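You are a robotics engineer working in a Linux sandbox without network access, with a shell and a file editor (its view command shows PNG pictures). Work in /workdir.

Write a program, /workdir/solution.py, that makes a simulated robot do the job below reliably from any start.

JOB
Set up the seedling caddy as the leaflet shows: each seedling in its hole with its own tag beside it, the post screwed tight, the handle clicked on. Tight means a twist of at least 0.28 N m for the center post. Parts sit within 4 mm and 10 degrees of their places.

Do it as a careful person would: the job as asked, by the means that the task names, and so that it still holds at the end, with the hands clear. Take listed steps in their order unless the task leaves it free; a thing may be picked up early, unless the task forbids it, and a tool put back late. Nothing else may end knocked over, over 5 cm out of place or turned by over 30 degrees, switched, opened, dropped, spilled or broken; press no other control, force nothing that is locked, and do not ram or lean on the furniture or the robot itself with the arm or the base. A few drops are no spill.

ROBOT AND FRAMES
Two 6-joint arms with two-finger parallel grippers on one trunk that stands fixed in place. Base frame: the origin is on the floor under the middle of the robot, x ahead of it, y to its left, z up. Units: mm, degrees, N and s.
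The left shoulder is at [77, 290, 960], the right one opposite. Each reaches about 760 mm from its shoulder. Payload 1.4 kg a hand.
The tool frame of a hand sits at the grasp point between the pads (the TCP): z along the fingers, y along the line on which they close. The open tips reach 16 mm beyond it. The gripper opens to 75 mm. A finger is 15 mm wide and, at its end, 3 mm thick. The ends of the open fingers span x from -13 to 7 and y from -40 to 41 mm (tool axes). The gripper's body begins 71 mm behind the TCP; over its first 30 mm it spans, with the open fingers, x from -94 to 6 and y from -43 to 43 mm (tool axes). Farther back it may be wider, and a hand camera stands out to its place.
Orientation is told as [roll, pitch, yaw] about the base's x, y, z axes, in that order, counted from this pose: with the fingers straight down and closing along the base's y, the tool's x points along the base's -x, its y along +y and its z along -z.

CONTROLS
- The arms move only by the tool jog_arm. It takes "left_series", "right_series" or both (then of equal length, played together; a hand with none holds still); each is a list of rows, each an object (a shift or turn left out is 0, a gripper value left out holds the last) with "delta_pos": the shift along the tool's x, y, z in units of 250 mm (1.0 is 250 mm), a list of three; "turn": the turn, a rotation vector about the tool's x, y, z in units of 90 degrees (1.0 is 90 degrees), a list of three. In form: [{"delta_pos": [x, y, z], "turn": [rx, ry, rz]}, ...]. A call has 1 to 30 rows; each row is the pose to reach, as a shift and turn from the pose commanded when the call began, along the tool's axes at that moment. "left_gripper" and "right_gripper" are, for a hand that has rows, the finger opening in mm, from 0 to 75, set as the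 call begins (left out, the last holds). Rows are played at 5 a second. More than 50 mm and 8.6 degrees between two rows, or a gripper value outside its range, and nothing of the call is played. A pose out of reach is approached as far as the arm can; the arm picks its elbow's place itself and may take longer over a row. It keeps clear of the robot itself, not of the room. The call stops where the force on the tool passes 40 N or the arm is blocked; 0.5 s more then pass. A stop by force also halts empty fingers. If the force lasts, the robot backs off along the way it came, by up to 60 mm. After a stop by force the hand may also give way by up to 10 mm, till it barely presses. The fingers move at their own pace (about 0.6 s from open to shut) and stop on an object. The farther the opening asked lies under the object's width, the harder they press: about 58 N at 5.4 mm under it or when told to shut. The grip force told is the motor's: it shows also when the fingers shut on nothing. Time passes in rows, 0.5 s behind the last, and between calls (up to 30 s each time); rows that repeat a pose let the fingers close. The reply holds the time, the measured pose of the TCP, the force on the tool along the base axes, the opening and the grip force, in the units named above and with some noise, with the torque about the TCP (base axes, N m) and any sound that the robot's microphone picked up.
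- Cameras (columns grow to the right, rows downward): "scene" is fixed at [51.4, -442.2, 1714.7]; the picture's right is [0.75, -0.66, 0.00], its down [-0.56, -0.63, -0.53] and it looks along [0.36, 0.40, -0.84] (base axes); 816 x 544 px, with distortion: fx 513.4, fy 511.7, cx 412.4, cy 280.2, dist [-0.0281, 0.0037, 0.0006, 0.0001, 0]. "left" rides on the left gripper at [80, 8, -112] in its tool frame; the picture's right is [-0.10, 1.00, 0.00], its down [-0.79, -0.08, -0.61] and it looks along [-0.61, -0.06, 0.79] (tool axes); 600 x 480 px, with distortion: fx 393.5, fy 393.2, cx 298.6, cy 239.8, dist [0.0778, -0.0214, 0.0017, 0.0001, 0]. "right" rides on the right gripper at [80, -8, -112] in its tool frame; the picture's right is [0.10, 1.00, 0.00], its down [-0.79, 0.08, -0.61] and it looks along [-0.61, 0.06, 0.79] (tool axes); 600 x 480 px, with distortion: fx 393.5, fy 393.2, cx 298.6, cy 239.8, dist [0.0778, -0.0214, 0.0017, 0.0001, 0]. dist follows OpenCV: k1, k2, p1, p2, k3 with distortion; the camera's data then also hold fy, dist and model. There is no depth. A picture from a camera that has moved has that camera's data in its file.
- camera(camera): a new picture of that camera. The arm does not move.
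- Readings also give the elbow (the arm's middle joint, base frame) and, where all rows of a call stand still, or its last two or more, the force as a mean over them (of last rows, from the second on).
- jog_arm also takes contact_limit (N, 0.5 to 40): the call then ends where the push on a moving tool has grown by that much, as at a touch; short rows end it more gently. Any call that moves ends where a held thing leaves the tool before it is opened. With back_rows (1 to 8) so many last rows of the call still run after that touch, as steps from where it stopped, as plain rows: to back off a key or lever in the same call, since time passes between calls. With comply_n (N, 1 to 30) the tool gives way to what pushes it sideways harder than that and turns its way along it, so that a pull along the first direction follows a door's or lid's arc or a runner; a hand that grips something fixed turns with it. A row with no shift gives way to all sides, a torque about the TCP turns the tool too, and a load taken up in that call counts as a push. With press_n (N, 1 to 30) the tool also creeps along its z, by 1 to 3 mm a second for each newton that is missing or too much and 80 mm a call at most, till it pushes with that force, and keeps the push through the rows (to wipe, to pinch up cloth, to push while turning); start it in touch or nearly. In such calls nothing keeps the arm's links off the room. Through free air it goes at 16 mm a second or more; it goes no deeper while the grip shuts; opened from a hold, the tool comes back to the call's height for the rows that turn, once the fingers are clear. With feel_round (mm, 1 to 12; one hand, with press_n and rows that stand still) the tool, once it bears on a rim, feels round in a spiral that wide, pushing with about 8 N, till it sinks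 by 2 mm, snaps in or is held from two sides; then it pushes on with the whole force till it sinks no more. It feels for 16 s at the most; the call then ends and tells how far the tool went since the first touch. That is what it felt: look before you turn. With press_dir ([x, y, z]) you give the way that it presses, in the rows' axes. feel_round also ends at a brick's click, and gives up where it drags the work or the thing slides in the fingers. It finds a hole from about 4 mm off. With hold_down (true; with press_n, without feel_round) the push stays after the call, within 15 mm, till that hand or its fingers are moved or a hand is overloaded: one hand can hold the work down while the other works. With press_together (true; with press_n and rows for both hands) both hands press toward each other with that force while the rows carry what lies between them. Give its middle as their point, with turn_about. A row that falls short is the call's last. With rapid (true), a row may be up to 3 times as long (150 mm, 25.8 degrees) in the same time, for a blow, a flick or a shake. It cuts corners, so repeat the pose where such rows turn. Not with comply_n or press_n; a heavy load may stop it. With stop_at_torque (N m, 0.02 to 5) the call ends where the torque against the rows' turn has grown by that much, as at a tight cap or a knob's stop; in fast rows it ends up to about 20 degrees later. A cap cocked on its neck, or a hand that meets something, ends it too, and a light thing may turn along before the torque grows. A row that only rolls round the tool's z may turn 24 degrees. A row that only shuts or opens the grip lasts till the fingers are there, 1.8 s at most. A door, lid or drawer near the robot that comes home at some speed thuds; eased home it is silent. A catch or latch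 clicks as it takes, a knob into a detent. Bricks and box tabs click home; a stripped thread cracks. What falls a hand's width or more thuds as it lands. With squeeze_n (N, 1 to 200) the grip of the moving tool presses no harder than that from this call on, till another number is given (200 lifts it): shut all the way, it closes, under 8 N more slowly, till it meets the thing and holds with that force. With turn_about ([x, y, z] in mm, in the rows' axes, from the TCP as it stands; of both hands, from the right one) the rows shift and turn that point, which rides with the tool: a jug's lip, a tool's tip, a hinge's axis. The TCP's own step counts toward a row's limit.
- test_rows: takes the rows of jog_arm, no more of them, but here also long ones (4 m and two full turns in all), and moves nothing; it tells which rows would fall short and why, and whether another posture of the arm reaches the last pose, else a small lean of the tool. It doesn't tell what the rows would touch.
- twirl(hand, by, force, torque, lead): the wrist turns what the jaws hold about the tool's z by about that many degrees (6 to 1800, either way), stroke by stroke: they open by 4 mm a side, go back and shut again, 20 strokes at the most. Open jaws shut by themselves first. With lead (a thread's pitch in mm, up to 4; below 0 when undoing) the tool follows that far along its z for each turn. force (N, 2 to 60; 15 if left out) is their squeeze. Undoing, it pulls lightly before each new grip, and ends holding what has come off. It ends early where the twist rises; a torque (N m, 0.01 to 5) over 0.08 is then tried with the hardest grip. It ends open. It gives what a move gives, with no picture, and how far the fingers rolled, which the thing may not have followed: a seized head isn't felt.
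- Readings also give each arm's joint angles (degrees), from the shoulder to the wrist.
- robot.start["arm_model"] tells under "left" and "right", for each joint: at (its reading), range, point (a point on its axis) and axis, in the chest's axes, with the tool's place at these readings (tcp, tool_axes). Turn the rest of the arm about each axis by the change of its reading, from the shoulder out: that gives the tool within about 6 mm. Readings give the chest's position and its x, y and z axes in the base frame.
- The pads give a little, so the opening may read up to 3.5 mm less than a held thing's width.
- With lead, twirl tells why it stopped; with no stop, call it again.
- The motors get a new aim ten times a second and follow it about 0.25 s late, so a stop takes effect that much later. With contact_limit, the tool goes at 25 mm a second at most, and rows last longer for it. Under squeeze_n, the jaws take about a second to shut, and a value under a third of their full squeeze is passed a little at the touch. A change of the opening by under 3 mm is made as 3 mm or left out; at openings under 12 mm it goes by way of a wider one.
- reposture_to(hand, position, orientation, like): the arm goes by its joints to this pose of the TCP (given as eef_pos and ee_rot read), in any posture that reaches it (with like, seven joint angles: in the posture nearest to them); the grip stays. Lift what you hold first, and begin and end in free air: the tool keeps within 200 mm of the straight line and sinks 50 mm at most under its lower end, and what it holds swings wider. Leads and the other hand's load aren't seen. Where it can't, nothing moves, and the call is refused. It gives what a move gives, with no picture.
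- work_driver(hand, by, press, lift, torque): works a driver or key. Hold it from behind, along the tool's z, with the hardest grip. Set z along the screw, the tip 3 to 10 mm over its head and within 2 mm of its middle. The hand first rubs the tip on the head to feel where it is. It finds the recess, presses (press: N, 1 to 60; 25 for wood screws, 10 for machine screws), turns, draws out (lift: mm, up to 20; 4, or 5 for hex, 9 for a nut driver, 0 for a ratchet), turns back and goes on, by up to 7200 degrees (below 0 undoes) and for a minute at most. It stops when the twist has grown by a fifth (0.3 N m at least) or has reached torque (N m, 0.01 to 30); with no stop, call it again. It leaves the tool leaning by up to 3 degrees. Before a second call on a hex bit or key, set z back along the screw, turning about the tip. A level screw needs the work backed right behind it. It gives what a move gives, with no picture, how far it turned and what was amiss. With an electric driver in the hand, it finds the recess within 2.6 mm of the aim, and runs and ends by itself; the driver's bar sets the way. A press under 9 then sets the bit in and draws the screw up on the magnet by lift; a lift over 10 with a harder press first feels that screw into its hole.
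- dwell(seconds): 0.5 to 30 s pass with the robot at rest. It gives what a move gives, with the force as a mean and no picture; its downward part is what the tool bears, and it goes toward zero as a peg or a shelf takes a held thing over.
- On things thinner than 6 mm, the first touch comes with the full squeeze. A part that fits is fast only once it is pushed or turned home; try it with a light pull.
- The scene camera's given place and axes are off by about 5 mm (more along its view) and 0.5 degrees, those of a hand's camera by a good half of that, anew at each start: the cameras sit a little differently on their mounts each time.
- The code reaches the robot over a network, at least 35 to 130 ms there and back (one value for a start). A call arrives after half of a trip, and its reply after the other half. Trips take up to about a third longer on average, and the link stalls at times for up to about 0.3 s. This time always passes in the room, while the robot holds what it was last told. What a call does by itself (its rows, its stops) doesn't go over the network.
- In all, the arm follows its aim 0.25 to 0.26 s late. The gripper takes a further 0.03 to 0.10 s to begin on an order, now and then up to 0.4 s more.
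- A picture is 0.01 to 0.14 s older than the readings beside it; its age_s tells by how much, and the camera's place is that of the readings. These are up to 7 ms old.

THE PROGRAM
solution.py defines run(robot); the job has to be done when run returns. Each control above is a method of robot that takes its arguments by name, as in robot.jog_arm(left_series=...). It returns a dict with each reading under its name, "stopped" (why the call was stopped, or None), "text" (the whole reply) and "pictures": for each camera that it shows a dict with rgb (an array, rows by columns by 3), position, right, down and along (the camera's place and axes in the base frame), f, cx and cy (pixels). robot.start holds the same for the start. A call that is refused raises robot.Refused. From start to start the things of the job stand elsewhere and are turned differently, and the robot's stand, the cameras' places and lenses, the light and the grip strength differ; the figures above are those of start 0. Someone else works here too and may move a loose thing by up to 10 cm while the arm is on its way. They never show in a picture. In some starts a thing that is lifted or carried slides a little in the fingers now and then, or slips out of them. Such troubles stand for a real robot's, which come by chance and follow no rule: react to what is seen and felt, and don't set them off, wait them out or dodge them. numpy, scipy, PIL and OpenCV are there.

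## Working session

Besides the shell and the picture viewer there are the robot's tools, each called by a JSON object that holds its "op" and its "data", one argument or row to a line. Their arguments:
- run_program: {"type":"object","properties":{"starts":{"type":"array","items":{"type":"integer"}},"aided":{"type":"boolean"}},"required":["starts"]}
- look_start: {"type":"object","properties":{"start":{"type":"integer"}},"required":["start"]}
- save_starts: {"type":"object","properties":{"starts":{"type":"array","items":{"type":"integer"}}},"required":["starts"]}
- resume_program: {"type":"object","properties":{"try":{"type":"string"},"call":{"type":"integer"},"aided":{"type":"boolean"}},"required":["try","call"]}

Start 0 reads:
clock: 0.0
left_eef_pos: [300.4, 134.0, 967.2]
left_ee_rot: [0.1, 1.5, -0.3]
left_contact_force: [0.5, -0.2, 0.0]
left_torque: [0.01, 0.02, -0.04]
left_grip_width: 74.9
left_finger_force: 0.1
left_joint angles: [30.0, 13.8, 0.0, 92.2, 75.3, 89.3, 29.6]
left_elbow: [132.0, 257.9, 1216.0]
right_eef_pos: [258.5, -472.7, 1027.2]
right_ee_rot: [-0.4, 0.1, -0.1]
right_contact_force: [0.7, 0.7, -0.3]
right_torque: [-0.03, -0.03, -0.01]
right_grip_width: 74.9
right_finger_force: 0.0
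right_joint angles: [-35.2, 6.2, 0.0, 87.3, 86.3, 90.4, -35.2]
right_elbow: [99.9, -328.0, 1221.9]
chest position: [-0.1, -0.1, 960.0]
chest axes: [[1.0, 0.0, 0.0], [0.0, 1.0, 0.0], [0.0, 0.0, 1.0]]
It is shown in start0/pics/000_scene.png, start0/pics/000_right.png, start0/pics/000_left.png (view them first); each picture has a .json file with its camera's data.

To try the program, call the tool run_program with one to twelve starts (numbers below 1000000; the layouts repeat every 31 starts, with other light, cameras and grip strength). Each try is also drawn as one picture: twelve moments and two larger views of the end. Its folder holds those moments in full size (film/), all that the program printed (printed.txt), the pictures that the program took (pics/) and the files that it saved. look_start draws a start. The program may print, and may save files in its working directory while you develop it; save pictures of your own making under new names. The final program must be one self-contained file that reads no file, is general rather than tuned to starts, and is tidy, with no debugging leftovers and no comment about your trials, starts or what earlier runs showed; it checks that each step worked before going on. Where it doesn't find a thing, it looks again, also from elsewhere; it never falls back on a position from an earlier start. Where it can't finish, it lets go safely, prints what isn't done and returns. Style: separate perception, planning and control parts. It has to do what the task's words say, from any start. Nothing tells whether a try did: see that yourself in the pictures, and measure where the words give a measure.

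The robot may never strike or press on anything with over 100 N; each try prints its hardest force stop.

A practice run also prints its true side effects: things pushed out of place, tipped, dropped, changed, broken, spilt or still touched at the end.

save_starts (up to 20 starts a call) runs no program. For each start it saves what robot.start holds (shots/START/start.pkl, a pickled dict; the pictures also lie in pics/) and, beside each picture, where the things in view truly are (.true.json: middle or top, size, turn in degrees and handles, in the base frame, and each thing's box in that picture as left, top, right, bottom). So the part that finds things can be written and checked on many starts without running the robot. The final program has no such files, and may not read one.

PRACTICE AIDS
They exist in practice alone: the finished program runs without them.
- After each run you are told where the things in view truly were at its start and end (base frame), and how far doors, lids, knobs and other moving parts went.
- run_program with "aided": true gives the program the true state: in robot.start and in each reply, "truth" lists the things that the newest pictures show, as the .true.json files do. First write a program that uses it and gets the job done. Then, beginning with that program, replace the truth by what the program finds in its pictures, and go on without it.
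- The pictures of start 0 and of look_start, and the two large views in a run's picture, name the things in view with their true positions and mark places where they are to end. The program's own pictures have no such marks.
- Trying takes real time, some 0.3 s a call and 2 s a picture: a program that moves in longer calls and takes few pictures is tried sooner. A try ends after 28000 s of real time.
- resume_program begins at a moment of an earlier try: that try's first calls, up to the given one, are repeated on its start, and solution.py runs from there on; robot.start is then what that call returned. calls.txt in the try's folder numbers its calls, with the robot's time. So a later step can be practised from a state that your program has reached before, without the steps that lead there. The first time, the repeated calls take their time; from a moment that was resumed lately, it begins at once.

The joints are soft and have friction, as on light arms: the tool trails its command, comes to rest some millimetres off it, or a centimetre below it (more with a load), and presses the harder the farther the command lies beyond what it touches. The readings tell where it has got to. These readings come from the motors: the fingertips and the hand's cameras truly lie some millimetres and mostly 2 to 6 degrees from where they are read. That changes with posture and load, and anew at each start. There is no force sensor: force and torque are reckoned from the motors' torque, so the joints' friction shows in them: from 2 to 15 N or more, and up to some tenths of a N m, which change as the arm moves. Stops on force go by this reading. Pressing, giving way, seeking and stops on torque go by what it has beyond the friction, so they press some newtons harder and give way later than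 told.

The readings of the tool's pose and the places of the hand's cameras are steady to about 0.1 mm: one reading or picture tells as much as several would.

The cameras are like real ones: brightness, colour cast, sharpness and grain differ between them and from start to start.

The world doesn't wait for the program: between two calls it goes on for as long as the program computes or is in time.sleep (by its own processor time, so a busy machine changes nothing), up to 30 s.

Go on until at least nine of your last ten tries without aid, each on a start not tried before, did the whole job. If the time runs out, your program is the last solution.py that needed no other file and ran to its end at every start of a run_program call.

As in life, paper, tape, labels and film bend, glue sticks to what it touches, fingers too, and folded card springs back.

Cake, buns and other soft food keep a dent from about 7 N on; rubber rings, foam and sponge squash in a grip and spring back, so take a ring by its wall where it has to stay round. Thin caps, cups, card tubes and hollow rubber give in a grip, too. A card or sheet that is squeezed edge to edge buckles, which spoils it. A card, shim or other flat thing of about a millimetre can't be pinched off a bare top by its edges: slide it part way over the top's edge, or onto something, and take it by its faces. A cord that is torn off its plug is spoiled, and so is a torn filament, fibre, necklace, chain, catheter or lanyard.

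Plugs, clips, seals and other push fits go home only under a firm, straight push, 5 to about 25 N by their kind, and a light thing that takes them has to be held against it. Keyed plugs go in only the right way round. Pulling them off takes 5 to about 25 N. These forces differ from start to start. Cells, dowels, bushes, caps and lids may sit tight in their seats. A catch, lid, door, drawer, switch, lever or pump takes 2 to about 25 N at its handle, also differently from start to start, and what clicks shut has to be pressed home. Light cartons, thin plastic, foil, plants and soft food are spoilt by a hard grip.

```bash
cd /workdir; ls -laR . | head -50; cat start0/pics/*.json
```

```text
.:
total 16
drwxr-xr-x  4 agent agent 4096 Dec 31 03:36 .
drwxr-xr-x 22 root  root  4096 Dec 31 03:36 ..
drwxr-xr-x  2 agent agent 4096 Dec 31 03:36 pics
drwxr-xr-x  3 agent agent 4096 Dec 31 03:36 start0

./pics:
total 8
drwxr-xr-x 2 agent agent 4096 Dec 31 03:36 .
drwxr-xr-x 4 agent agent 4096 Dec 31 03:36 ..

./start0:
total 12
drwxr-xr-x 3 agent agent 4096 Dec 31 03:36 .
drwxr-xr-x 4 agent agent 4096 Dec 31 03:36 ..
drwxr-xr-x 2 agent agent 4096 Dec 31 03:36 pics

./start0/pics:
total 1452
drwxr-xr-x 2 agent agent   4096 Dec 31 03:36 .
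drwxr-xr-x 3 agent agent   4096 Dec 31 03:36 ..
-rw-r--r-- 1 agent agent    275 Jan  1  1970 000_left.json
-rw-r--r-- 1 agent agent 404645 Jan  1  1970 000_left.png
-rw-r--r-- 1 agent agent    274 Jan  1  1970 000_right.json
-rw-r--r-- 1 agent agent 378674 Jan  1  1970 000_right.png
-rw-r--r-- 1 agent agent    272 Jan  1  1970 000_scene.json
-rw-r--r-- 1 agent agent 676566 Jan  1  1970 000_scene.png
{"position": [222.7, 142.3, 1080.9], "right": [0.1048, 0.9945, -0.0014], "down": [0.8017, -0.0836, 0.5919], "along": [0.5885, -0.0632, -0.806], "f": 393.5, "cx": 298.6, "cy": 239.8, "fy": 393.2, "dist": [0.0778, -0.0214, 0.0017, 0.0001, 0], "model": "radial", "age_s": 0.104}{"position": [179.1, -479.9, 1138.6], "right": [-0.0951, 0.9954, -0.0079], "down": [0.788, 0.0801, 0.6105], "along": [0.6084, 0.0519, -0.792], "f": 393.5, "cx": 298.6, "cy": 239.8, "fy": 393.2, "dist": [0.0778, -0.0214, 0.0017, 0.0001, 0], "model": "radial", "age_s": 0.093}{"position": [51.4, -442.2, 1714.7], "right": [0.7477, -0.664, 0.0], "down": [-0.5611, -0.6319, -0.5347], "along": [0.3551, 0.3999, -0.845], "f": 513.4, "cx": 412.4, "cy": 280.2, "fy": 511.7, "dist": [-0.0281, 0.0037, 0.0006, 0.0001, 0], "model": "radial", "age_s": 0.088}
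```

View /workdir/start0/pics/000_scene.png

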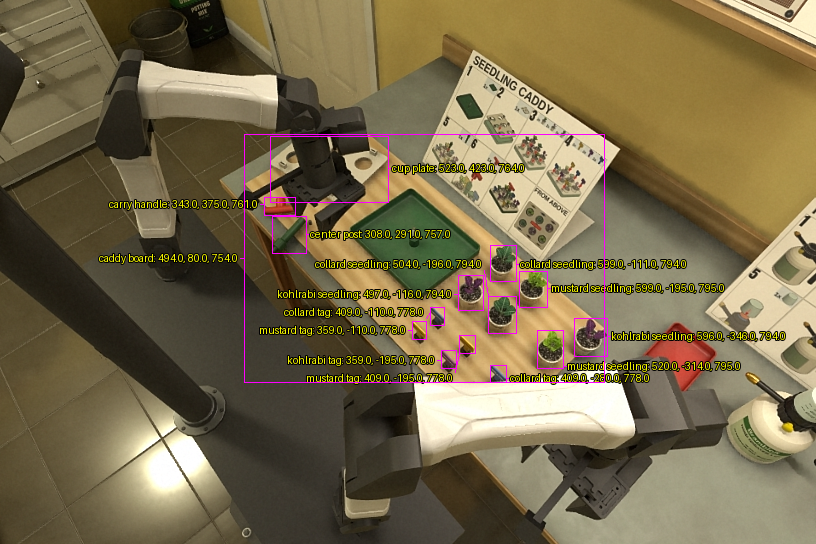

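View /workdir/start0/pics/000_right.png

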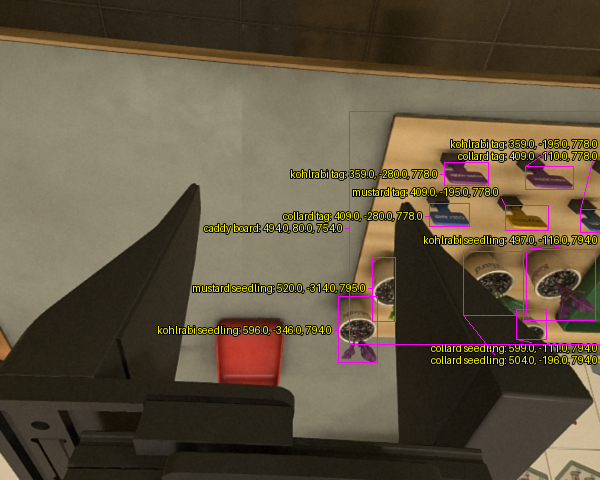

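View /workdir/start0/pics/000_left.png

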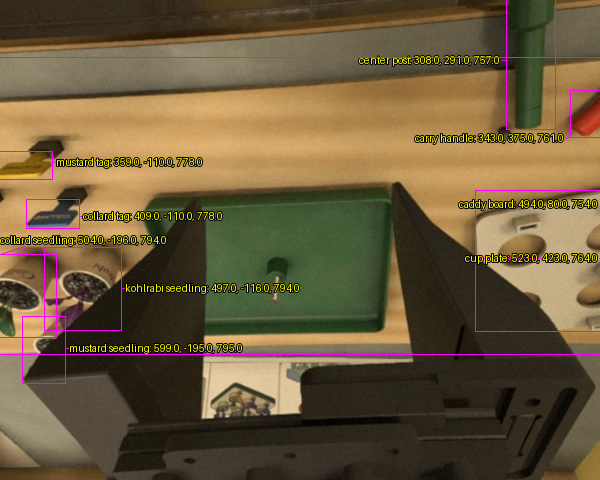

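{"op": "save_starts", "data": {
  "starts": [0,1,2,3,4,5,6,7,8,9,10,11,12,13,14,15,16,17,18,19]
}}

```text
shots/0: start.pkl, pics/000_scene.true.json, pics/000_right.true.json, pics/000_left.true.json
shots/1: start.pkl, pics/000_scene.true.json, pics/000_right.true.json, pics/000_left.true.json
shots/2: start.pkl, pics/000_scene.true.json, pics/000_right.true.json, pics/000_left.true.json
shots/3: start.pkl, pics/000_scene.true.json, pics/000_right.true.json, pics/000_left.true.json
shots/4: start.pkl, pics/000_scene.true.json, pics/000_right.true.json, pics/000_left.true.json
shots/5: start.pkl, pics/000_scene.true.json, pics/000_right.true.json, pics/000_left.true.json
shots/6: start.pkl, pics/000_scene.true.json, pics/000_right.true.json, pics/000_left.true.json
shots/7: start.pkl, pics/000_scene.true.json, pics/000_right.true.json, pics/000_left.true.json
shots/8: start.pkl, pics/000_scene.true.json, pics/000_right.true.json, pics/000_left.true.json
shots/9: start.pkl, pics/000_scene.true.json, pics/000_right.true.json, pics/000_left.true.json
shots/10: start.pkl, pics/000_scene.true.json, pics/000_right.true.json, pics/000_left.true.json
shots/11: start.pkl, pics/000_scene.true.json, pics/000_right.true.json, pics/000_left.true.json
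shots/12: start.pkl, pics/000_scene.true.json, pics/000_right.true.json, pics/000_left.true.json
shots/13: start.pkl, pics/000_scene.true.json, pics/000_right.true.json, pics/000_left.true.json
shots/14: start.pkl, pics/000_scene.true.json, pics/000_right.true.json, pics/000_left.true.json
shots/15: start.pkl, pics/000_scene.true.json, pics/000_right.true.json, pics/000_left.true.json
shots/16: start.pkl, pics/000_scene.true.json, pics/000_right.true.json, pics/000_left.true.json
shots/17: start.pkl, pics/000_scene.true.json, pics/000_right.true.json, pics/000_left.true.json
shots/18: start.pkl, pics/000_scene.true.json, pics/000_right.true.json, pics/000_left.true.json
shots/19: start.pkl, pics/000_scene.true.json, pics/000_right.true.json, pics/000_left.true.json
```

{"op": "look_start", "data": {
  "start": 1
}}

```text
clock: 0.0
left_eef_pos: [309.5, 129.6, 967.2]
left_ee_rot: [-0.2, -0.8, -0.2]
left_contact_force: [0.2, -0.3, 0.3]
left_torque: [-0.01, -0.03, -0.01]
left_grip_width: 74.9
left_finger_force: 0.0
left_joint angles: [30.3, 14.0, 0.0, 91.6, 73.6, 90.3, 30.1]
left_elbow: [132.2, 258.0, 1216.1]
right_eef_pos: [252.5, -471.4, 965.4]
right_ee_rot: [-0.5, 1.0, -0.2]
right_contact_force: [0.1, 0.8, -0.1]
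right_torque: [0.0, 0.02, 0.03]
right_grip_width: 74.9
right_finger_force: 0.0
right_joint angles: [-35.4, 4.9, 0.0, 103.0, 72.6, 91.0, -35.2]
right_elbow: [95.0, -325.0, 1223.2]
chest position: [0.1, -0.1, 960.0]
chest axes: [[1.0, 0.0004, 0.0], [-0.0004, 1.0, 0.0], [0.0, 0.0, 1.0]]
pictures: runs/002_start1/pics/000_scene.png, runs/002_start1/pics/000_right.png, runs/002_start1/pics/000_left.png
```

```bash
cd /workdir; ls -R shots/0 runs; cat shots/0/pics/000_scene.true.json; echo; python3 -c "
import pickle
d=pickle.load(open('shots/0/start.pkl','rb'))
for k,v in d.items():
    if k=='pictures':
        for c,p in v.items(): print(c,{a:(b if a!='rgb' else b.shape) for a,b in p.items()})
    else: print(k,':',v)
"; nproc; free -g; python3 -V; pip list 2>/dev/null
```

```text
runs:
002_start1

runs/002_start1:
pics

runs/002_start1/pics:
000_left.json
000_left.png
000_right.json
000_right.png
000_scene.json
000_scene.png

shots/0:
pics
start.pkl

shots/0/pics:
000_left.json
000_left.png
000_left.true.json
000_right.json
000_right.png
000_right.true.json
000_scene.json
000_scene.png
000_scene.true.json
{"time_s": 0.0, "things": [{"name": "cup plate", "centre": [523.0, 423.0, 764.0], "size": [244.0, 196.0, 29.0], "yaw": -77.0, "tilt": 0, "foot_top_z": [750.0, 779.0], "box": [270, 136, 388, 202]}, {"name": "collard seedling", "centre": [599.0, -111.0, 794.0], "size": [51.0, 50.0, 88.0], "yaw": -100.0, "tilt": 0, "foot_top_z": [750.0, 838.0], "box": [490, 245, 516, 281]}, {"name": "collard tag", "centre": [409.0, -280.0, 778.0], "size": [38.0, 3.0, 56.0], "yaw": -90.0, "tilt": 0, "foot_top_z": [750.0, 806.0], "box": [490, 365, 506, 382]}, {"name": "kohlrabi seedling", "centre": [497.0, -116.0, 794.0], "size": [51.0, 50.0, 87.0], "yaw": -176.0, "tilt": 0, "foot_top_z": [750.0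, 837.0], "box": [458, 275, 483, 310]}, {"name": "kohlrabi tag", "centre": [359.0, -280.0, 778.0], "size": [38.0, 3.0, 56.0], "yaw": -90.0, "tilt": 0, "foot_top_z": [750.0, 806.0]}, {"name": "mustard seedling", "centre": [599.0, -195.0, 795.0], "size": [51.0, 50.0, 89.0], "yaw": -88.0, "tilt": 0, "foot_top_z": [750.0, 839.0], "box": [519, 271, 547, 307]}, {"name": "mustard tag", "centre": [359.0, -110.0, 778.0], "size": [38.0, 3.0, 56.0], "yaw": -90.0, "tilt": 0, "foot_top_z": [750.0, 806.0], "box": [412, 321, 426, 339]}, {"name": "mustard seedling", "centre": [520.0, -314.0, 795.0], "size": [51.0, 50.0, 89.0], "yaw": 35.0, "tilt": 0, "foot_top_z": [750.0, 839.0], "box": [537, 330, 563, 368]}, {"name": "mustard tag", "centre": [409.0, -195.0, 778.0], "size": [38.0, 3.0, 56.0], "yaw": -90.0, "tilt": 0, "foot_top_z": [750.0, 806.0], "box": [459, 335, 475, 353]}, {"name": "collard seedling", "centre": [504.0, -196.0, 794.0], "size": [51.0, 50.0, 88.0], "yaw": -88.0, "tilt": 0, "foot_top_z": [750.0, 838.0], "box": [488, 296, 516, 333]}, {"name": "collard tag", "centre": [409.0, -110.0, 778.0], "size": [38.0, 3.0, 56.0], "yaw": -90.0, "tilt": 0, "foot_top_z": [750.0, 806.0], "box": [430, 307, 444, 325]}, {"name": "kohlrabi seedling", "centre": [596.0, -346.0, 794.0], "size": [51.0, 50.0, 87.0], "yaw": -92.0, "tilt": 0, "foot_top_z": [750.0, 837.0], "box": [574, 318, 607, 356]}, {"name": "kohlrabi tag", "centre": [359.0, -195.0, 778.0], "size": [38.0, 3.0, 56.0], "yaw": -90.0, "tilt": 0, "foot_top_z": [750.0, 806.0], "box": [441, 350, 456, 368]}, {"name": "center post", "centre": [308.0, 291.0, 757.0], "size": [27.0, 27.0, 106.0], "yaw": 135.0, "tilt": 99, "foot_top_z": [733.0, 781.0], "box": [272, 216, 306, 253]}, {"name": "carry handle", "centre": [343.0, 375.0, 761.0], "size":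 [80.0, 24.0, 37.0], "yaw": -35.0, "tilt": 104, "foot_top_z": [745.0, 777.0], "box": [264, 197, 295, 215]}, {"name": "caddy board", "centre": [494.0, 80.0, 754.0], "size": [860.0, 350.0, 28.0], "yaw": -90.0, "tilt": 0, "foot_top_z": [740.0, 768.0], "box": [244, 134, 604, 382]}]}
stopped : None
text : clock: 0.0
left_eef_pos: [300.4, 134.0, 967.2]
left_ee_rot: [0.1, 1.5, -0.3]
left_contact_force: [0.5, -0.2, 0.0]
left_torque: [0.01, 0.02, -0.04]
left_grip_width: 74.9
left_finger_force: 0.1
left_joint angles: [30.0, 13.8, 0.0, 92.2, 75.3, 89.3, 29.6]
left_elbow: [132.0, 257.9, 1216.0]
right_eef_pos: [258.5, -472.7, 1027.2]
right_ee_rot: [-0.4, 0.1, -0.1]
right_contact_force: [0.7, 0.7, -0.3]
right_torque: [-0.03, -0.03, -0.01]
right_grip_width: 74.9
right_finger_force: 0.0
right_joint angles: [-35.2, 6.2, 0.0, 87.3, 86.3, 90.4, -35.2]
right_elbow: [99.9, -328.0, 1221.9]
chest position: [-0.1, -0.1, 960.0]
chest axes: [[1.0, 0.0, 0.0], [0.0, 1.0, 0.0], [0.0, 0.0, 1.0]]
clock : 0.0
left_eef_pos : [300.4, 134.0, 967.2]
left_ee_rot : [0.1, 1.5, -0.3]
left_contact_force : [0.5, -0.2, 0.0]
left_torque : [0.01, 0.02, -0.04]
left_grip_width : 74.9
left_finger_force : 0.1
left_joint angles : [30.0, 13.8, 0.0, 92.2, 75.3, 89.3, 29.6]
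left_elbow : [132.0, 257.9, 1216.0]
right_eef_pos : [258.5, -472.7, 1027.2]
right_ee_rot : [-0.4, 0.1, -0.1]
right_contact_force : [0.7, 0.7, -0.3]
right_torque : [-0.03, -0.03, -0.01]
right_grip_width : 74.9
right_finger_force : 0.0
right_joint angles : [-35.2, 6.2, 0.0, 87.3, 86.3, 90.4, -35.2]
right_elbow : [99.9, -328.0, 1221.9]
chest position : [-0.1, -0.1, 960.0]
chest axes : [[1.0, 0.0, 0.0], [0.0, 1.0, 0.0], [0.0, 0.0, 1.0]]
scene {'position': array([  51.4, -442.2, 1714.7]), 'right': array([ 0.7477, -0.664 ,  0.    ]), 'down': array([-0.5611, -0.6319, -0.5347]), 'along': array([ 0.3551,  0.3999, -0.845 ]), 'f': 513.4, 'cx': 412.4, 'cy': 280.2, 'fy': 511.7, 'dist': array([-0.0281,  0.0037,  0.0006,  0.0001,  0.    ]), 'model': 'radial', 'age_s': 0.088, 'rgb': (544, 816, 3)}
right {'position': array([ 179.1, -479.9, 1138.6]), 'right': array([-0.0951,  0.9954, -0.0079]), 'down': array([0.788 , 0.0801, 0.6105]), 'along': array([ 0.6084,  0.0519, -0.792 ]), 'f': 393.5, 'cx': 298.6, 'cy': 239.8, 'fy': 393.2, 'dist': array([ 0.0778, -0.0214,  0.0017,  0.0001,  0.    ]), 'model': 'radial', 'age_s': 0.093, 'rgb': (480, 600, 3)}
left {'position': array([ 222.7,  142.3, 1080.9]), 'right': array([ 0.1048,  0.9945, -0.0014]), 'down': array([ 0.8017, -0.0836,  0.5919]), 'along': array([ 0.5885, -0.0632, -0.806 ]), 'f': 393.5, 'cx': 298.6, 'cy': 239.8, 'fy': 393.2, 'dist': array([ 0.0778, -0.0214,  0.0017,  0.0001,  0.    ]), 'model': 'radial', 'age_s': 0.104, 'rgb': (480, 600, 3)}
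arm_model : {'left': {'at': [29.97, 13.83, 0.01, 92.23, 75.3, 89.33, 29.63], 'range': [[-148.0, 173.0], [-88.0, 118.0], [0.0, 0.0], [2.0, 175.0], [-88.0, 88.0], [2.0, 178.0], [-118.0, 118.0]], 'point': [[60.0, 300.0, -40.9], [77.3, 290.0, 0.0], [77.3, 290.0, 0.0], [132.0, 258.5, 256.4], [350.3, 132.6, 246.3], [383.0, 113.7, 171.4], [347.9, 133.5, 137.0]], 'axis': [[0.0, 0.0, -1.0], [0.4995, 0.8663, 0.0], [0.0, 0.0, 0.0], [0.4995, 0.8663, 0.0], [0.4995, 0.8663, 0.0], [0.8661, -0.4994, -0.0236], [0.0263, -0.0017, 0.9997]], 'slides': [False, False, False, False, False, False, False], 'tcp': [300.5, 134.0, 7.2], 'tool_axes': [[-0.9996, 0.0058, 0.0263], [0.0059, 1.0, 0.0016], [-0.0263, 0.0017, -0.9997]]}, 'right': {'at': [-35.25, 6.24, 0.0, 87.25, 86.34, 90.43, -35.19], 'range': [[-148.0, 173.0], [-88.0, 118.0], [0.0, 0.0], [2.0, 175.0], [-88.0, 88.0], [2.0, 178.0], [-118.0, 118.0]], 'point': [[60.0, -300.0, -40.9], [76.3, -311.5, 0.0], [76.3, -311.5, 0.0], [99.8, -328.1, 262.4], [302.5, -471.3, 307.4], [334.9, -494.3, 233.5], [302.6, -471.7, 198.1]], 'axis': [[0.0, 0.0, 1.0], [0.5771, 0.8167, 0.0], [0.0, 0.0, 0.0], [0.5771, 0.8167, 0.0], [0.5771, 0.8167, 0.0], [-0.8167, 0.5771, -0.0028], [-0.0021, -0.0078, -1.0]], 'slides': [False, False, False, False, False, False, False], 'tcp': [258.3, -472.7, 67.2], 'tool_axes': [[-1.0, 0.0011, 0.0021], [0.0011, 1.0, -0.0078], [-0.0021, -0.0078, -1.0]]}}
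2
               total        used        free      shared  buff/cache   available
Mem:               3           0           3           0           0           3
Swap:              0           0           0
Python 3.13.15
```

View /workdir/runs/002_start1/pics/000_scene.png

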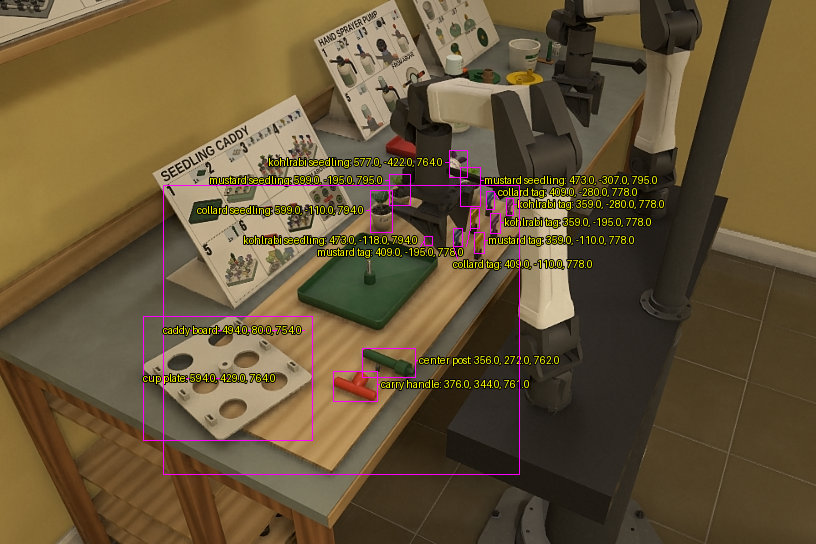

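{"op": "save_starts", "data": {
  "starts": [20,21,22,23,24,25,26,27,28,29,30,31,32,33,34,35,36,37,38,39]
}}

```text
shots/20: start.pkl, pics/000_scene.true.json, pics/000_right.true.json, pics/000_left.true.json
shots/21: start.pkl, pics/000_scene.true.json, pics/000_right.true.json, pics/000_left.true.json
shots/22: start.pkl, pics/000_scene.true.json, pics/000_right.true.json, pics/000_left.true.json
shots/23: start.pkl, pics/000_scene.true.json, pics/000_right.true.json, pics/000_left.true.json
shots/24: start.pkl, pics/000_scene.true.json, pics/000_right.true.json, pics/000_left.true.json
shots/25: start.pkl, pics/000_scene.true.json, pics/000_right.true.json, pics/000_left.true.json
shots/26: start.pkl, pics/000_scene.true.json, pics/000_right.true.json, pics/000_left.true.json
shots/27: start.pkl, pics/000_scene.true.json, pics/000_right.true.json, pics/000_left.true.json
shots/28: start.pkl, pics/000_scene.true.json, pics/000_right.true.json, pics/000_left.true.json
shots/29: start.pkl, pics/000_scene.true.json, pics/000_right.true.json, pics/000_left.true.json
shots/30: start.pkl, pics/000_scene.true.json, pics/000_right.true.json, pics/000_left.true.json
shots/31: start.pkl, pics/000_scene.true.json, pics/000_right.true.json, pics/000_left.true.json
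shots/32: start.pkl, pics/000_scene.true.json, pics/000_right.true.json, pics/000_left.true.json
shots/33: start.pkl, pics/000_scene.true.json, pics/000_right.true.json, pics/000_left.true.json
shots/34: start.pkl, pics/000_scene.true.json, pics/000_right.true.json, pics/000_left.true.json
shots/35: start.pkl, pics/000_scene.true.json, pics/000_right.true.json, pics/000_left.true.json
shots/36: start.pkl, pics/000_scene.true.json, pics/000_right.true.json, pics/000_left.true.json
shots/37: start.pkl, pics/000_scene.true.json, pics/000_right.true.json, pics/000_left.true.json
shots/38: start.pkl, pics/000_scene.true.json, pics/000_right.true.json, pics/000_left.true.json
shots/39: start.pkl, pics/000_scene.true.json, pics/000_right.true.json, pics/000_left.true.json
```

```bash
cd /workdir; python3 -c "
import sys, importlib
for m in ['numpy','scipy','PIL','cv2','sklearn','torch','matplotlib','skimage','numba']:
    try: print(m, importlib.import_module(m).__version__)
    except Exception as e: print(m,'NO')
"; which gcc g++ cc
cat > tab.py <<'E'
import json,pickle,glob,sys
for s in map(int,sys.argv[1:]):
    d=pickle.load(open(f'shots/{s}/start.pkl','rb'))
    T={}
    for c in ['scene','left','right']:
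        for t in json.load(open(f'shots/{s}/pics/000_{c}.true.json'))['things']:
            T[(t['name'],tuple(t['centre']))]=t
    p=d['pictures']['scene']
    print('== start',s,'cam',p['position'],p['along'],p['f'],p['rgb'].shape,'L',d['left_eef_pos'],'R',d['right_eef_pos'], 'hf',d['pictures']['left']['f'],d['pictures']['right']['f'])
    for k in sorted(T):
        t=T[k]; print('   ',t['name'],t['centre'],t['size'],t['yaw'],t['tilt'],t['foot_top_z'],{a:b for a,b in t.items() if a not in('name','centre','size','yaw','tilt','foot_top_z','box')} or '')
E
python3 tab.py 0 1 2 3 4 5 6 7
```

```text
numpy 2.3.5
scipy 1.16.1
PIL 12.3.0
cv2 4.12.0
sklearn NO
torch NO
matplotlib NO
skimage NO
numba NO
== start 0 cam [  51.4 -442.2 1714.7] [ 0.3551  0.3999 -0.845 ] 513.4 (544, 816, 3) L [300.4, 134.0, 967.2] R [258.5, -472.7, 1027.2] hf 393.5 393.5
    caddy board [494.0, 80.0, 754.0] [860.0, 350.0, 28.0] -90.0 0 [740.0, 768.0] 
    carry handle [343.0, 375.0, 761.0] [80.0, 24.0, 37.0] -35.0 104 [745.0, 777.0] 
    center post [308.0, 291.0, 757.0] [27.0, 27.0, 106.0] 135.0 99 [733.0, 781.0] 
    collard seedling [504.0, -196.0, 794.0] [51.0, 50.0, 88.0] -88.0 0 [750.0, 838.0] 
    collard seedling [599.0, -111.0, 794.0] [51.0, 50.0, 88.0] -100.0 0 [750.0, 838.0] 
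    collard tag [409.0, -280.0, 778.0] [38.0, 3.0, 56.0] -90.0 0 [750.0, 806.0] 
    collard tag [409.0, -110.0, 778.0] [38.0, 3.0, 56.0] -90.0 0 [750.0, 806.0] 
    cup plate [523.0, 423.0, 764.0] [244.0, 196.0, 29.0] -77.0 0 [750.0, 779.0] 
    kohlrabi seedling [497.0, -116.0, 794.0] [51.0, 50.0, 87.0] -176.0 0 [750.0, 837.0] 
    kohlrabi seedling [596.0, -346.0, 794.0] [51.0, 50.0, 87.0] -92.0 0 [750.0, 837.0] 
    kohlrabi tag [359.0, -280.0, 778.0] [38.0, 3.0, 56.0] -90.0 0 [750.0, 806.0] 
    kohlrabi tag [359.0, -195.0, 778.0] [38.0, 3.0, 56.0] -90.0 0 [750.0, 806.0] 
    mustard seedling [520.0, -314.0, 795.0] [51.0, 50.0, 89.0] 35.0 0 [750.0, 839.0] 
    mustard seedling [599.0, -195.0, 795.0] [51.0, 50.0, 89.0] -88.0 0 [750.0, 839.0] 
    mustard tag [359.0, -110.0, 778.0] [38.0, 3.0, 56.0] -90.0 0 [750.0, 806.0] 
    mustard tag [409.0, -195.0, 778.0] [38.0, 3.0, 56.0] -90.0 0 [750.0, 806.0] 
== start 1 cam [-122.  1059.9 1648.6] [ 0.391  -0.6925 -0.6063] 718.9 (544, 816, 3) L [309.5, 129.6, 967.2] R [252.5, -471.4, 965.4] hf 393.5 393.5
    caddy board [494.0, 80.0, 754.0] [860.0, 350.0, 28.0] -90.0 0 [740.0, 768.0] 
    carry handle [376.0, 344.0, 761.0] [80.0, 24.0, 37.0] -178.0 104 [745.0, 777.0] 
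    center post [356.0, 272.0, 762.0] [27.0, 27.0, 106.0] -4.0 87 [745.0, 779.0] 
    collard seedling [527.0, -216.0, 794.0] [51.0, 50.0, 88.0] -170.0 0 [750.0, 838.0] 
    collard seedling [599.0, -110.0, 794.0] [51.0, 50.0, 88.0] -100.0 0 [750.0, 838.0] 
    collard tag [409.0, -280.0, 778.0] [38.0, 3.0, 56.0] -90.0 0 [750.0, 806.0] 
    collard tag [409.0, -110.0, 778.0] [38.0, 3.0, 56.0] -90.0 0 [750.0, 806.0] 
    cup plate [594.0, 429.0, 764.0] [244.0, 196.0, 29.0] -15.0 0 [750.0, 779.0] 
    kohlrabi seedling [473.0, -118.0, 794.0] [51.0, 50.0, 87.0] 106.0 0 [750.0, 837.0] 
    kohlrabi seedling [577.0, -422.0, 764.0] [51.0, 50.0, 87.0] 5.0 80 [723.0, 804.0] 
    kohlrabi tag [359.0, -280.0, 778.0] [38.0, 3.0, 56.0] -90.0 0 [750.0, 806.0] 
    kohlrabi tag [359.0, -195.0, 778.0] [38.0, 3.0, 56.0] -90.0 0 [750.0, 806.0] 
    mustard seedling [473.0, -307.0, 795.0] [51.0, 50.0, 89.0] 134.0 0 [750.0, 839.0] 
    mustard seedling [599.0, -195.0, 795.0] [51.0, 50.0, 89.0] -88.0 0 [750.0, 839.0] 
    mustard tag [359.0, -110.0, 778.0] [38.0, 3.0, 56.0] -90.0 0 [750.0, 806.0] 
    mustard tag [409.0, -195.0, 778.0] [38.0, 3.0, 56.0] -90.0 0 [750.0, 806.0] 
== start 2 cam [  42.  -426.8 1701.1] [ 0.3902  0.3718 -0.8423] 523.4 (544, 816, 3) L [324.4, 91.3, 967.7] R [257.4, -472.4, 1028.0] hf 393.5 393.5
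    caddy board [544.0, 80.0, 754.0] [860.0, 350.0, 28.0] -90.0 0 [740.0, 768.0] 
    carry handle [349.0, 442.0, 751.0] [80.0, 24.0, 37.0] 91.0 104 [735.0, 767.0] 
    center post [430.0, 304.0, 762.0] [27.0, 27.0, 106.0] -77.0 87 [745.0, 779.0] 
    collard seedling [510.0, -188.0, 794.0] [51.0, 50.0, 88.0] 27.0 0 [750.0, 838.0] 
    collard seedling [649.0, -111.0, 794.0] [51.0, 50.0, 88.0] -100.0 0 [750.0, 838.0] 
    collard tag [459.0, -280.0, 778.0] [38.0, 3.0, 56.0] -90.0 0 [750.0, 806.0] 
    collard tag [459.0, -110.0, 778.0] [38.0, 3.0, 56.0] -90.0 0 [750.0, 806.0] 
    cup plate [564.0, 384.0, 764.0] [244.0, 196.0, 29.0] -90.0 0 [750.0, 779.0] 
    kohlrabi seedling [569.0, -93.0, 794.0] [51.0, 50.0, 87.0] 113.0 0 [750.0, 837.0] 
    kohlrabi seedling [672.0, -314.0, 794.0] [51.0, 50.0, 87.0] -126.0 0 [750.0, 837.0] 
    kohlrabi tag [409.0, -280.0, 778.0] [38.0, 3.0, 56.0] -90.0 0 [750.0, 806.0] 
    kohlrabi tag [409.0, -195.0, 778.0] [38.0, 3.0, 56.0] -90.0 0 [750.0, 806.0] 
    mustard seedling [568.0, -295.0, 795.0] [51.0, 50.0, 89.0] -122.0 0 [750.0, 839.0] 
    mustard seedling [673.0, -206.0, 795.0] [51.0, 50.0, 89.0] -93.0 0 [750.0, 839.0] 
    mustard tag [409.0, -110.0, 778.0] [38.0, 3.0, 56.0] -90.0 0 [750.0, 806.0] 
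    mustard tag [459.0, -195.0, 778.0] [38.0, 3.0, 56.0] -90.0 0 [750.0, 806.0] 
== start 3 cam [ 168.4  239.6 1833.2] [ 0.1665 -0.2142 -0.9625] 571.0 (544, 816, 3) L [266.1, 69.5, 967.1] R [232.6, -499.4, 965.0] hf 393.5 393.5
    caddy board [444.0, 30.0, 754.0] [860.0, 350.0, 28.0] -90.0 0 [740.0, 768.0] 
    carry handle [256.0, 309.0, 755.0] [80.0, 24.0, 37.0] -78.0 128 [734.0, 776.0] 
    center post [295.0, 210.0, 762.0] [27.0, 27.0, 106.0] -71.0 87 [745.0, 779.0] 
    collard seedling [454.0, -246.0, 794.0] [51.0, 50.0, 88.0] -88.0 0 [750.0, 838.0] 
    collard seedling [581.0, -172.0, 794.0] [51.0, 50.0, 88.0] -98.0 0 [750.0, 838.0] 
    collard tag [359.0, -330.0, 778.0] [38.0, 3.0, 56.0] -90.0 0 [750.0, 806.0] 
    collard tag [359.0, -160.0, 778.0] [38.0, 3.0, 56.0] -90.0 0 [750.0, 806.0] 
    cup plate [466.0, 354.0, 764.0] [244.0, 196.0, 29.0] -170.0 0 [750.0, 779.0] 
    kohlrabi seedling [410.0, -172.0, 794.0] [51.0, 50.0, 87.0] 18.0 0 [750.0, 837.0] 
    kohlrabi seedling [549.0, -330.0, 794.0] [51.0, 50.0, 87.0] -76.0 0 [750.0, 837.0] 
    kohlrabi tag [309.0, -330.0, 778.0] [38.0, 3.0, 56.0] -90.0 0 [750.0, 806.0] 
    kohlrabi tag [309.0, -245.0, 778.0] [38.0, 3.0, 56.0] -90.0 0 [750.0, 806.0] 
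    mustard seedling [476.0, -330.0, 795.0] [51.0, 50.0, 89.0] -80.0 0 [750.0, 839.0] 
    mustard seedling [549.0, -245.0, 795.0] [51.0, 50.0, 89.0] -88.0 0 [750.0, 839.0] 
    mustard tag [309.0, -160.0, 778.0] [38.0, 3.0, 56.0] -90.0 0 [750.0, 806.0] 
    mustard tag [359.0, -245.0, 778.0] [38.0, 3.0, 56.0] -90.0 0 [750.0, 806.0] 
== start 4 cam [  99.9  778.1 1514.1] [ 0.2112 -0.6457 -0.7338] 563.6 (544, 816, 3) L [261.9, 81.3, 1008.9] R [253.4, -470.9, 966.3] hf 393.5 393.5
    caddy board [394.0, 80.0, 754.0] [860.0, 350.0, 28.0] -90.0 0 [740.0, 768.0] 
    carry handle [255.0, 457.0, 761.0] [80.0, 24.0, 37.0] 141.0 104 [745.0, 777.0] 
    center post [277.0, 354.0, 762.0] [27.0, 27.0, 106.0] 149.0 87 [745.0, 779.0] 
    collard seedling [368.0, -200.0, 794.0] [51.0, 50.0, 88.0] 48.0 0 [750.0, 838.0] 
    collard seedling [499.0, -111.0, 794.0] [51.0, 50.0, 88.0] -100.0 0 [750.0, 838.0] 
    collard tag [309.0, -280.0, 778.0] [38.0, 3.0, 56.0] -90.0 0 [750.0, 806.0] 
    collard tag [309.0, -110.0, 778.0] [38.0, 3.0, 56.0] -90.0 0 [750.0, 806.0] 
    cup plate [488.0, 419.0, 764.0] [244.0, 196.0, 29.0] 6.0 0 [750.0, 779.0] 
    kohlrabi seedling [382.0, -105.0, 794.0] [51.0, 50.0, 87.0] -21.0 0 [750.0, 837.0] 
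    kohlrabi seedling [532.0, -335.0, 794.0] [51.0, 50.0, 87.0] -149.0 0 [750.0, 837.0] 
    kohlrabi tag [259.0, -280.0, 778.0] [38.0, 3.0, 56.0] -90.0 0 [750.0, 806.0] 
    kohlrabi tag [259.0, -195.0, 778.0] [38.0, 3.0, 56.0] -90.0 0 [750.0, 806.0] 
    mustard seedling [419.0, -290.0, 795.0] [51.0, 50.0, 89.0] 4.0 0 [750.0, 839.0] 
    mustard seedling [499.0, -195.0, 795.0] [51.0, 50.0, 89.0] -88.0 0 [750.0, 839.0] 
    mustard tag [259.0, -110.0, 778.0] [38.0, 3.0, 56.0] -90.0 0 [750.0, 806.0] 
    mustard tag [309.0, -195.0, 778.0] [38.0, 3.0, 56.0] -90.0 0 [750.0, 806.0] 
== start 5 cam [ 129.1 -484.9 1713.5] [ 0.378   0.4982 -0.7803] 622.6 (544, 816, 3) L [297.0, 152.0, 990.2] R [273.3, -442.4, 964.4] hf 393.5 393.5
    caddy board [494.0, 130.0, 754.0] [860.0, 350.0, 28.0] -90.0 0 [740.0, 768.0] 
    carry handle [325.0, 450.0, 761.0] [80.0, 24.0, 37.0] 140.0 104 [745.0, 777.0] 
    center post [331.0, 378.0, 759.0] [27.0, 27.0, 106.0] 154.0 90 [745.0, 773.0] 
    collard seedling [477.0, -147.0, 794.0] [51.0, 50.0, 88.0] 95.0 0 [750.0, 838.0] 
    collard seedling [599.0, -60.0, 794.0] [51.0, 50.0, 88.0] -100.0 0 [750.0, 838.0] 
    collard tag [409.0, -230.0, 778.0] [38.0, 3.0, 56.0] -90.0 0 [750.0, 806.0] 
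    collard tag [409.0, -60.0, 778.0] [38.0, 3.0, 56.0] -90.0 0 [750.0, 806.0] 
    cup plate [583.0, 499.0, 763.0] [244.0, 196.0, 29.0] 92.0 3 [740.0, 785.0] 
    kohlrabi seedling [497.0, -39.0, 794.0] [51.0, 50.0, 87.0] -64.0 0 [750.0, 837.0] 
    kohlrabi seedling [581.0, -367.0, 763.0] [51.0, 50.0, 87.0] -43.0 80 [727.0, 799.0] 
    kohlrabi tag [359.0, -230.0, 778.0] [38.0, 3.0, 56.0] -90.0 0 [750.0, 806.0] 
    kohlrabi tag [359.0, -145.0, 778.0] [38.0, 3.0, 56.0] -90.0 0 [750.0, 806.0] 
    mustard seedling [469.0, -266.0, 795.0] [51.0, 50.0, 89.0] -54.0 0 [750.0, 839.0] 
    mustard seedling [602.0, -175.0, 795.0] [51.0, 50.0, 89.0] -104.0 0 [750.0, 839.0] 
    mustard tag [359.0, -60.0, 778.0] [38.0, 3.0, 56.0] -90.0 0 [750.0, 806.0] 
    mustard tag [409.0, -145.0, 778.0] [38.0, 3.0, 56.0] -90.0 0 [750.0, 806.0] 
== start 6 cam [ -53.4  872.  1436.3] [ 0.3522 -0.664  -0.6596] 564.4 (544, 816, 3) L [339.6, 202.6, 966.5] R [290.0, -419.1, 965.3] hf 393.5 393.5
    caddy board [394.0, 180.0, 754.0] [860.0, 350.0, 28.0] -90.0 0 [740.0, 768.0] 
    carry handle [254.0, 570.0, 761.0] [80.0, 24.0, 37.0] -37.0 104 [745.0, 777.0] 
    center post [257.0, 441.0, 762.0] [27.0, 27.0, 106.0] 114.0 87 [745.0, 779.0] 
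    collard seedling [375.0, -129.0, 794.0] [51.0, 50.0, 88.0] -14.0 0 [750.0, 838.0] 
    collard seedling [498.0, 6.0, 794.0] [51.0, 50.0, 88.0] -37.0 0 [750.0, 838.0] 
    collard tag [309.0, -180.0, 778.0] [38.0, 3.0, 56.0] -90.0 0 [750.0, 806.0] 
    collard tag [309.0, -10.0, 778.0] [38.0, 3.0, 56.0] -90.0 0 [750.0, 806.0] 
    cup plate [442.0, 510.0, 764.0] [244.0, 196.0, 29.0] 176.0 0 [750.0, 779.0] 
    green drip tray [414.0, 180.0, 780.0] [244.0, 196.0, 60.0] -90.0 0 [750.0, 810.0] 
    kohlrabi seedling [404.0, -10.0, 794.0] [51.0, 50.0, 87.0] -100.0 0 [750.0, 837.0] 
    kohlrabi seedling [506.0, -210.0, 794.0] [51.0, 50.0, 87.0] 25.0 0 [750.0, 837.0] 
    kohlrabi tag [259.0, -95.0, 778.0] [38.0, 3.0, 56.0] -90.0 0 [750.0, 806.0] 
    mustard seedling [374.0, -215.0, 795.0] [51.0, 50.0, 89.0] 98.0 0 [750.0, 839.0] 
    mustard seedling [497.0, -78.0, 795.0] [51.0, 50.0, 89.0] 27.0 0 [750.0, 839.0] 
    mustard tag [259.0, -10.0, 778.0] [38.0, 3.0, 56.0] -90.0 0 [750.0, 806.0] 
    mustard tag [309.0, -95.0, 778.0] [38.0, 3.0, 56.0] -90.0 0 [750.0, 806.0] 
== start 7 cam [ 216.   241.4 1841.8] [ 0.2133 -0.2623 -0.9411] 550.4 (544, 816, 3) L [273.0, 35.1, 967.6] R [216.2, -505.8, 988.6] hf 393.5 393.5
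    caddy board [544.0, -20.0, 754.0] [860.0, 350.0, 28.0] -90.0 0 [740.0, 768.0] 
    carry handle [404.0, 364.0, 761.0] [80.0, 24.0, 37.0] 94.0 104 [745.0, 777.0] 
    center post [360.0, 196.0, 757.0] [27.0, 27.0, 106.0] -104.0 97 [736.0, 779.0] 
    collard seedling [554.0, -296.0, 794.0] [51.0, 50.0, 88.0] -88.0 0 [750.0, 838.0] 
    collard seedling [660.0, -213.0, 794.0] [51.0, 50.0, 88.0] 90.0 0 [750.0, 838.0] 
    collard tag [459.0, -380.0, 778.0] [38.0, 3.0, 56.0] -90.0 0 [750.0, 806.0] 
    collard tag [459.0, -210.0, 778.0] [38.0, 3.0, 56.0] -90.0 0 [750.0, 806.0] 
    cup plate [557.0, 289.0, 764.0] [244.0, 196.0, 29.0] -83.0 0 [750.0, 779.0] 
    kohlrabi seedling [554.0, -210.0, 794.0] [51.0, 50.0, 87.0] -100.0 0 [750.0, 837.0] 
    kohlrabi seedling [617.0, -522.0, 764.0] [51.0, 50.0, 87.0] -2.0 80 [728.0, 799.0] 
    kohlrabi tag [409.0, -380.0, 778.0] [38.0, 3.0, 56.0] -90.0 0 [750.0, 806.0] 
    kohlrabi tag [409.0, -295.0, 778.0] [38.0, 3.0, 56.0] -90.0 0 [750.0, 806.0] 
    mustard seedling [601.0, -372.0, 795.0] [51.0, 50.0, 89.0] -82.0 0 [750.0, 839.0] 
    mustard seedling [679.0, -339.0, 795.0] [51.0, 50.0, 89.0] -70.0 0 [750.0, 839.0] 
    mustard tag [409.0, -210.0, 778.0] [38.0, 3.0, 56.0] -90.0 0 [750.0, 806.0] 
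    mustard tag [459.0, -295.0, 778.0] [38.0, 3.0, 56.0] -90.0 0 [750.0, 806.0] which: no gcc in (/usr/local/sbin:/usr/local/bin:/usr/sbin:/usr/bin:/sbin:/bin)
which: no g++ in (/usr/local/sbin:/usr/local/bin:/usr/sbin:/usr/bin:/sbin:/bin)
which: no cc in (/usr/local/sbin:/usr/local/bin:/usr/sbin:/usr/bin:/sbin:/bin)
```

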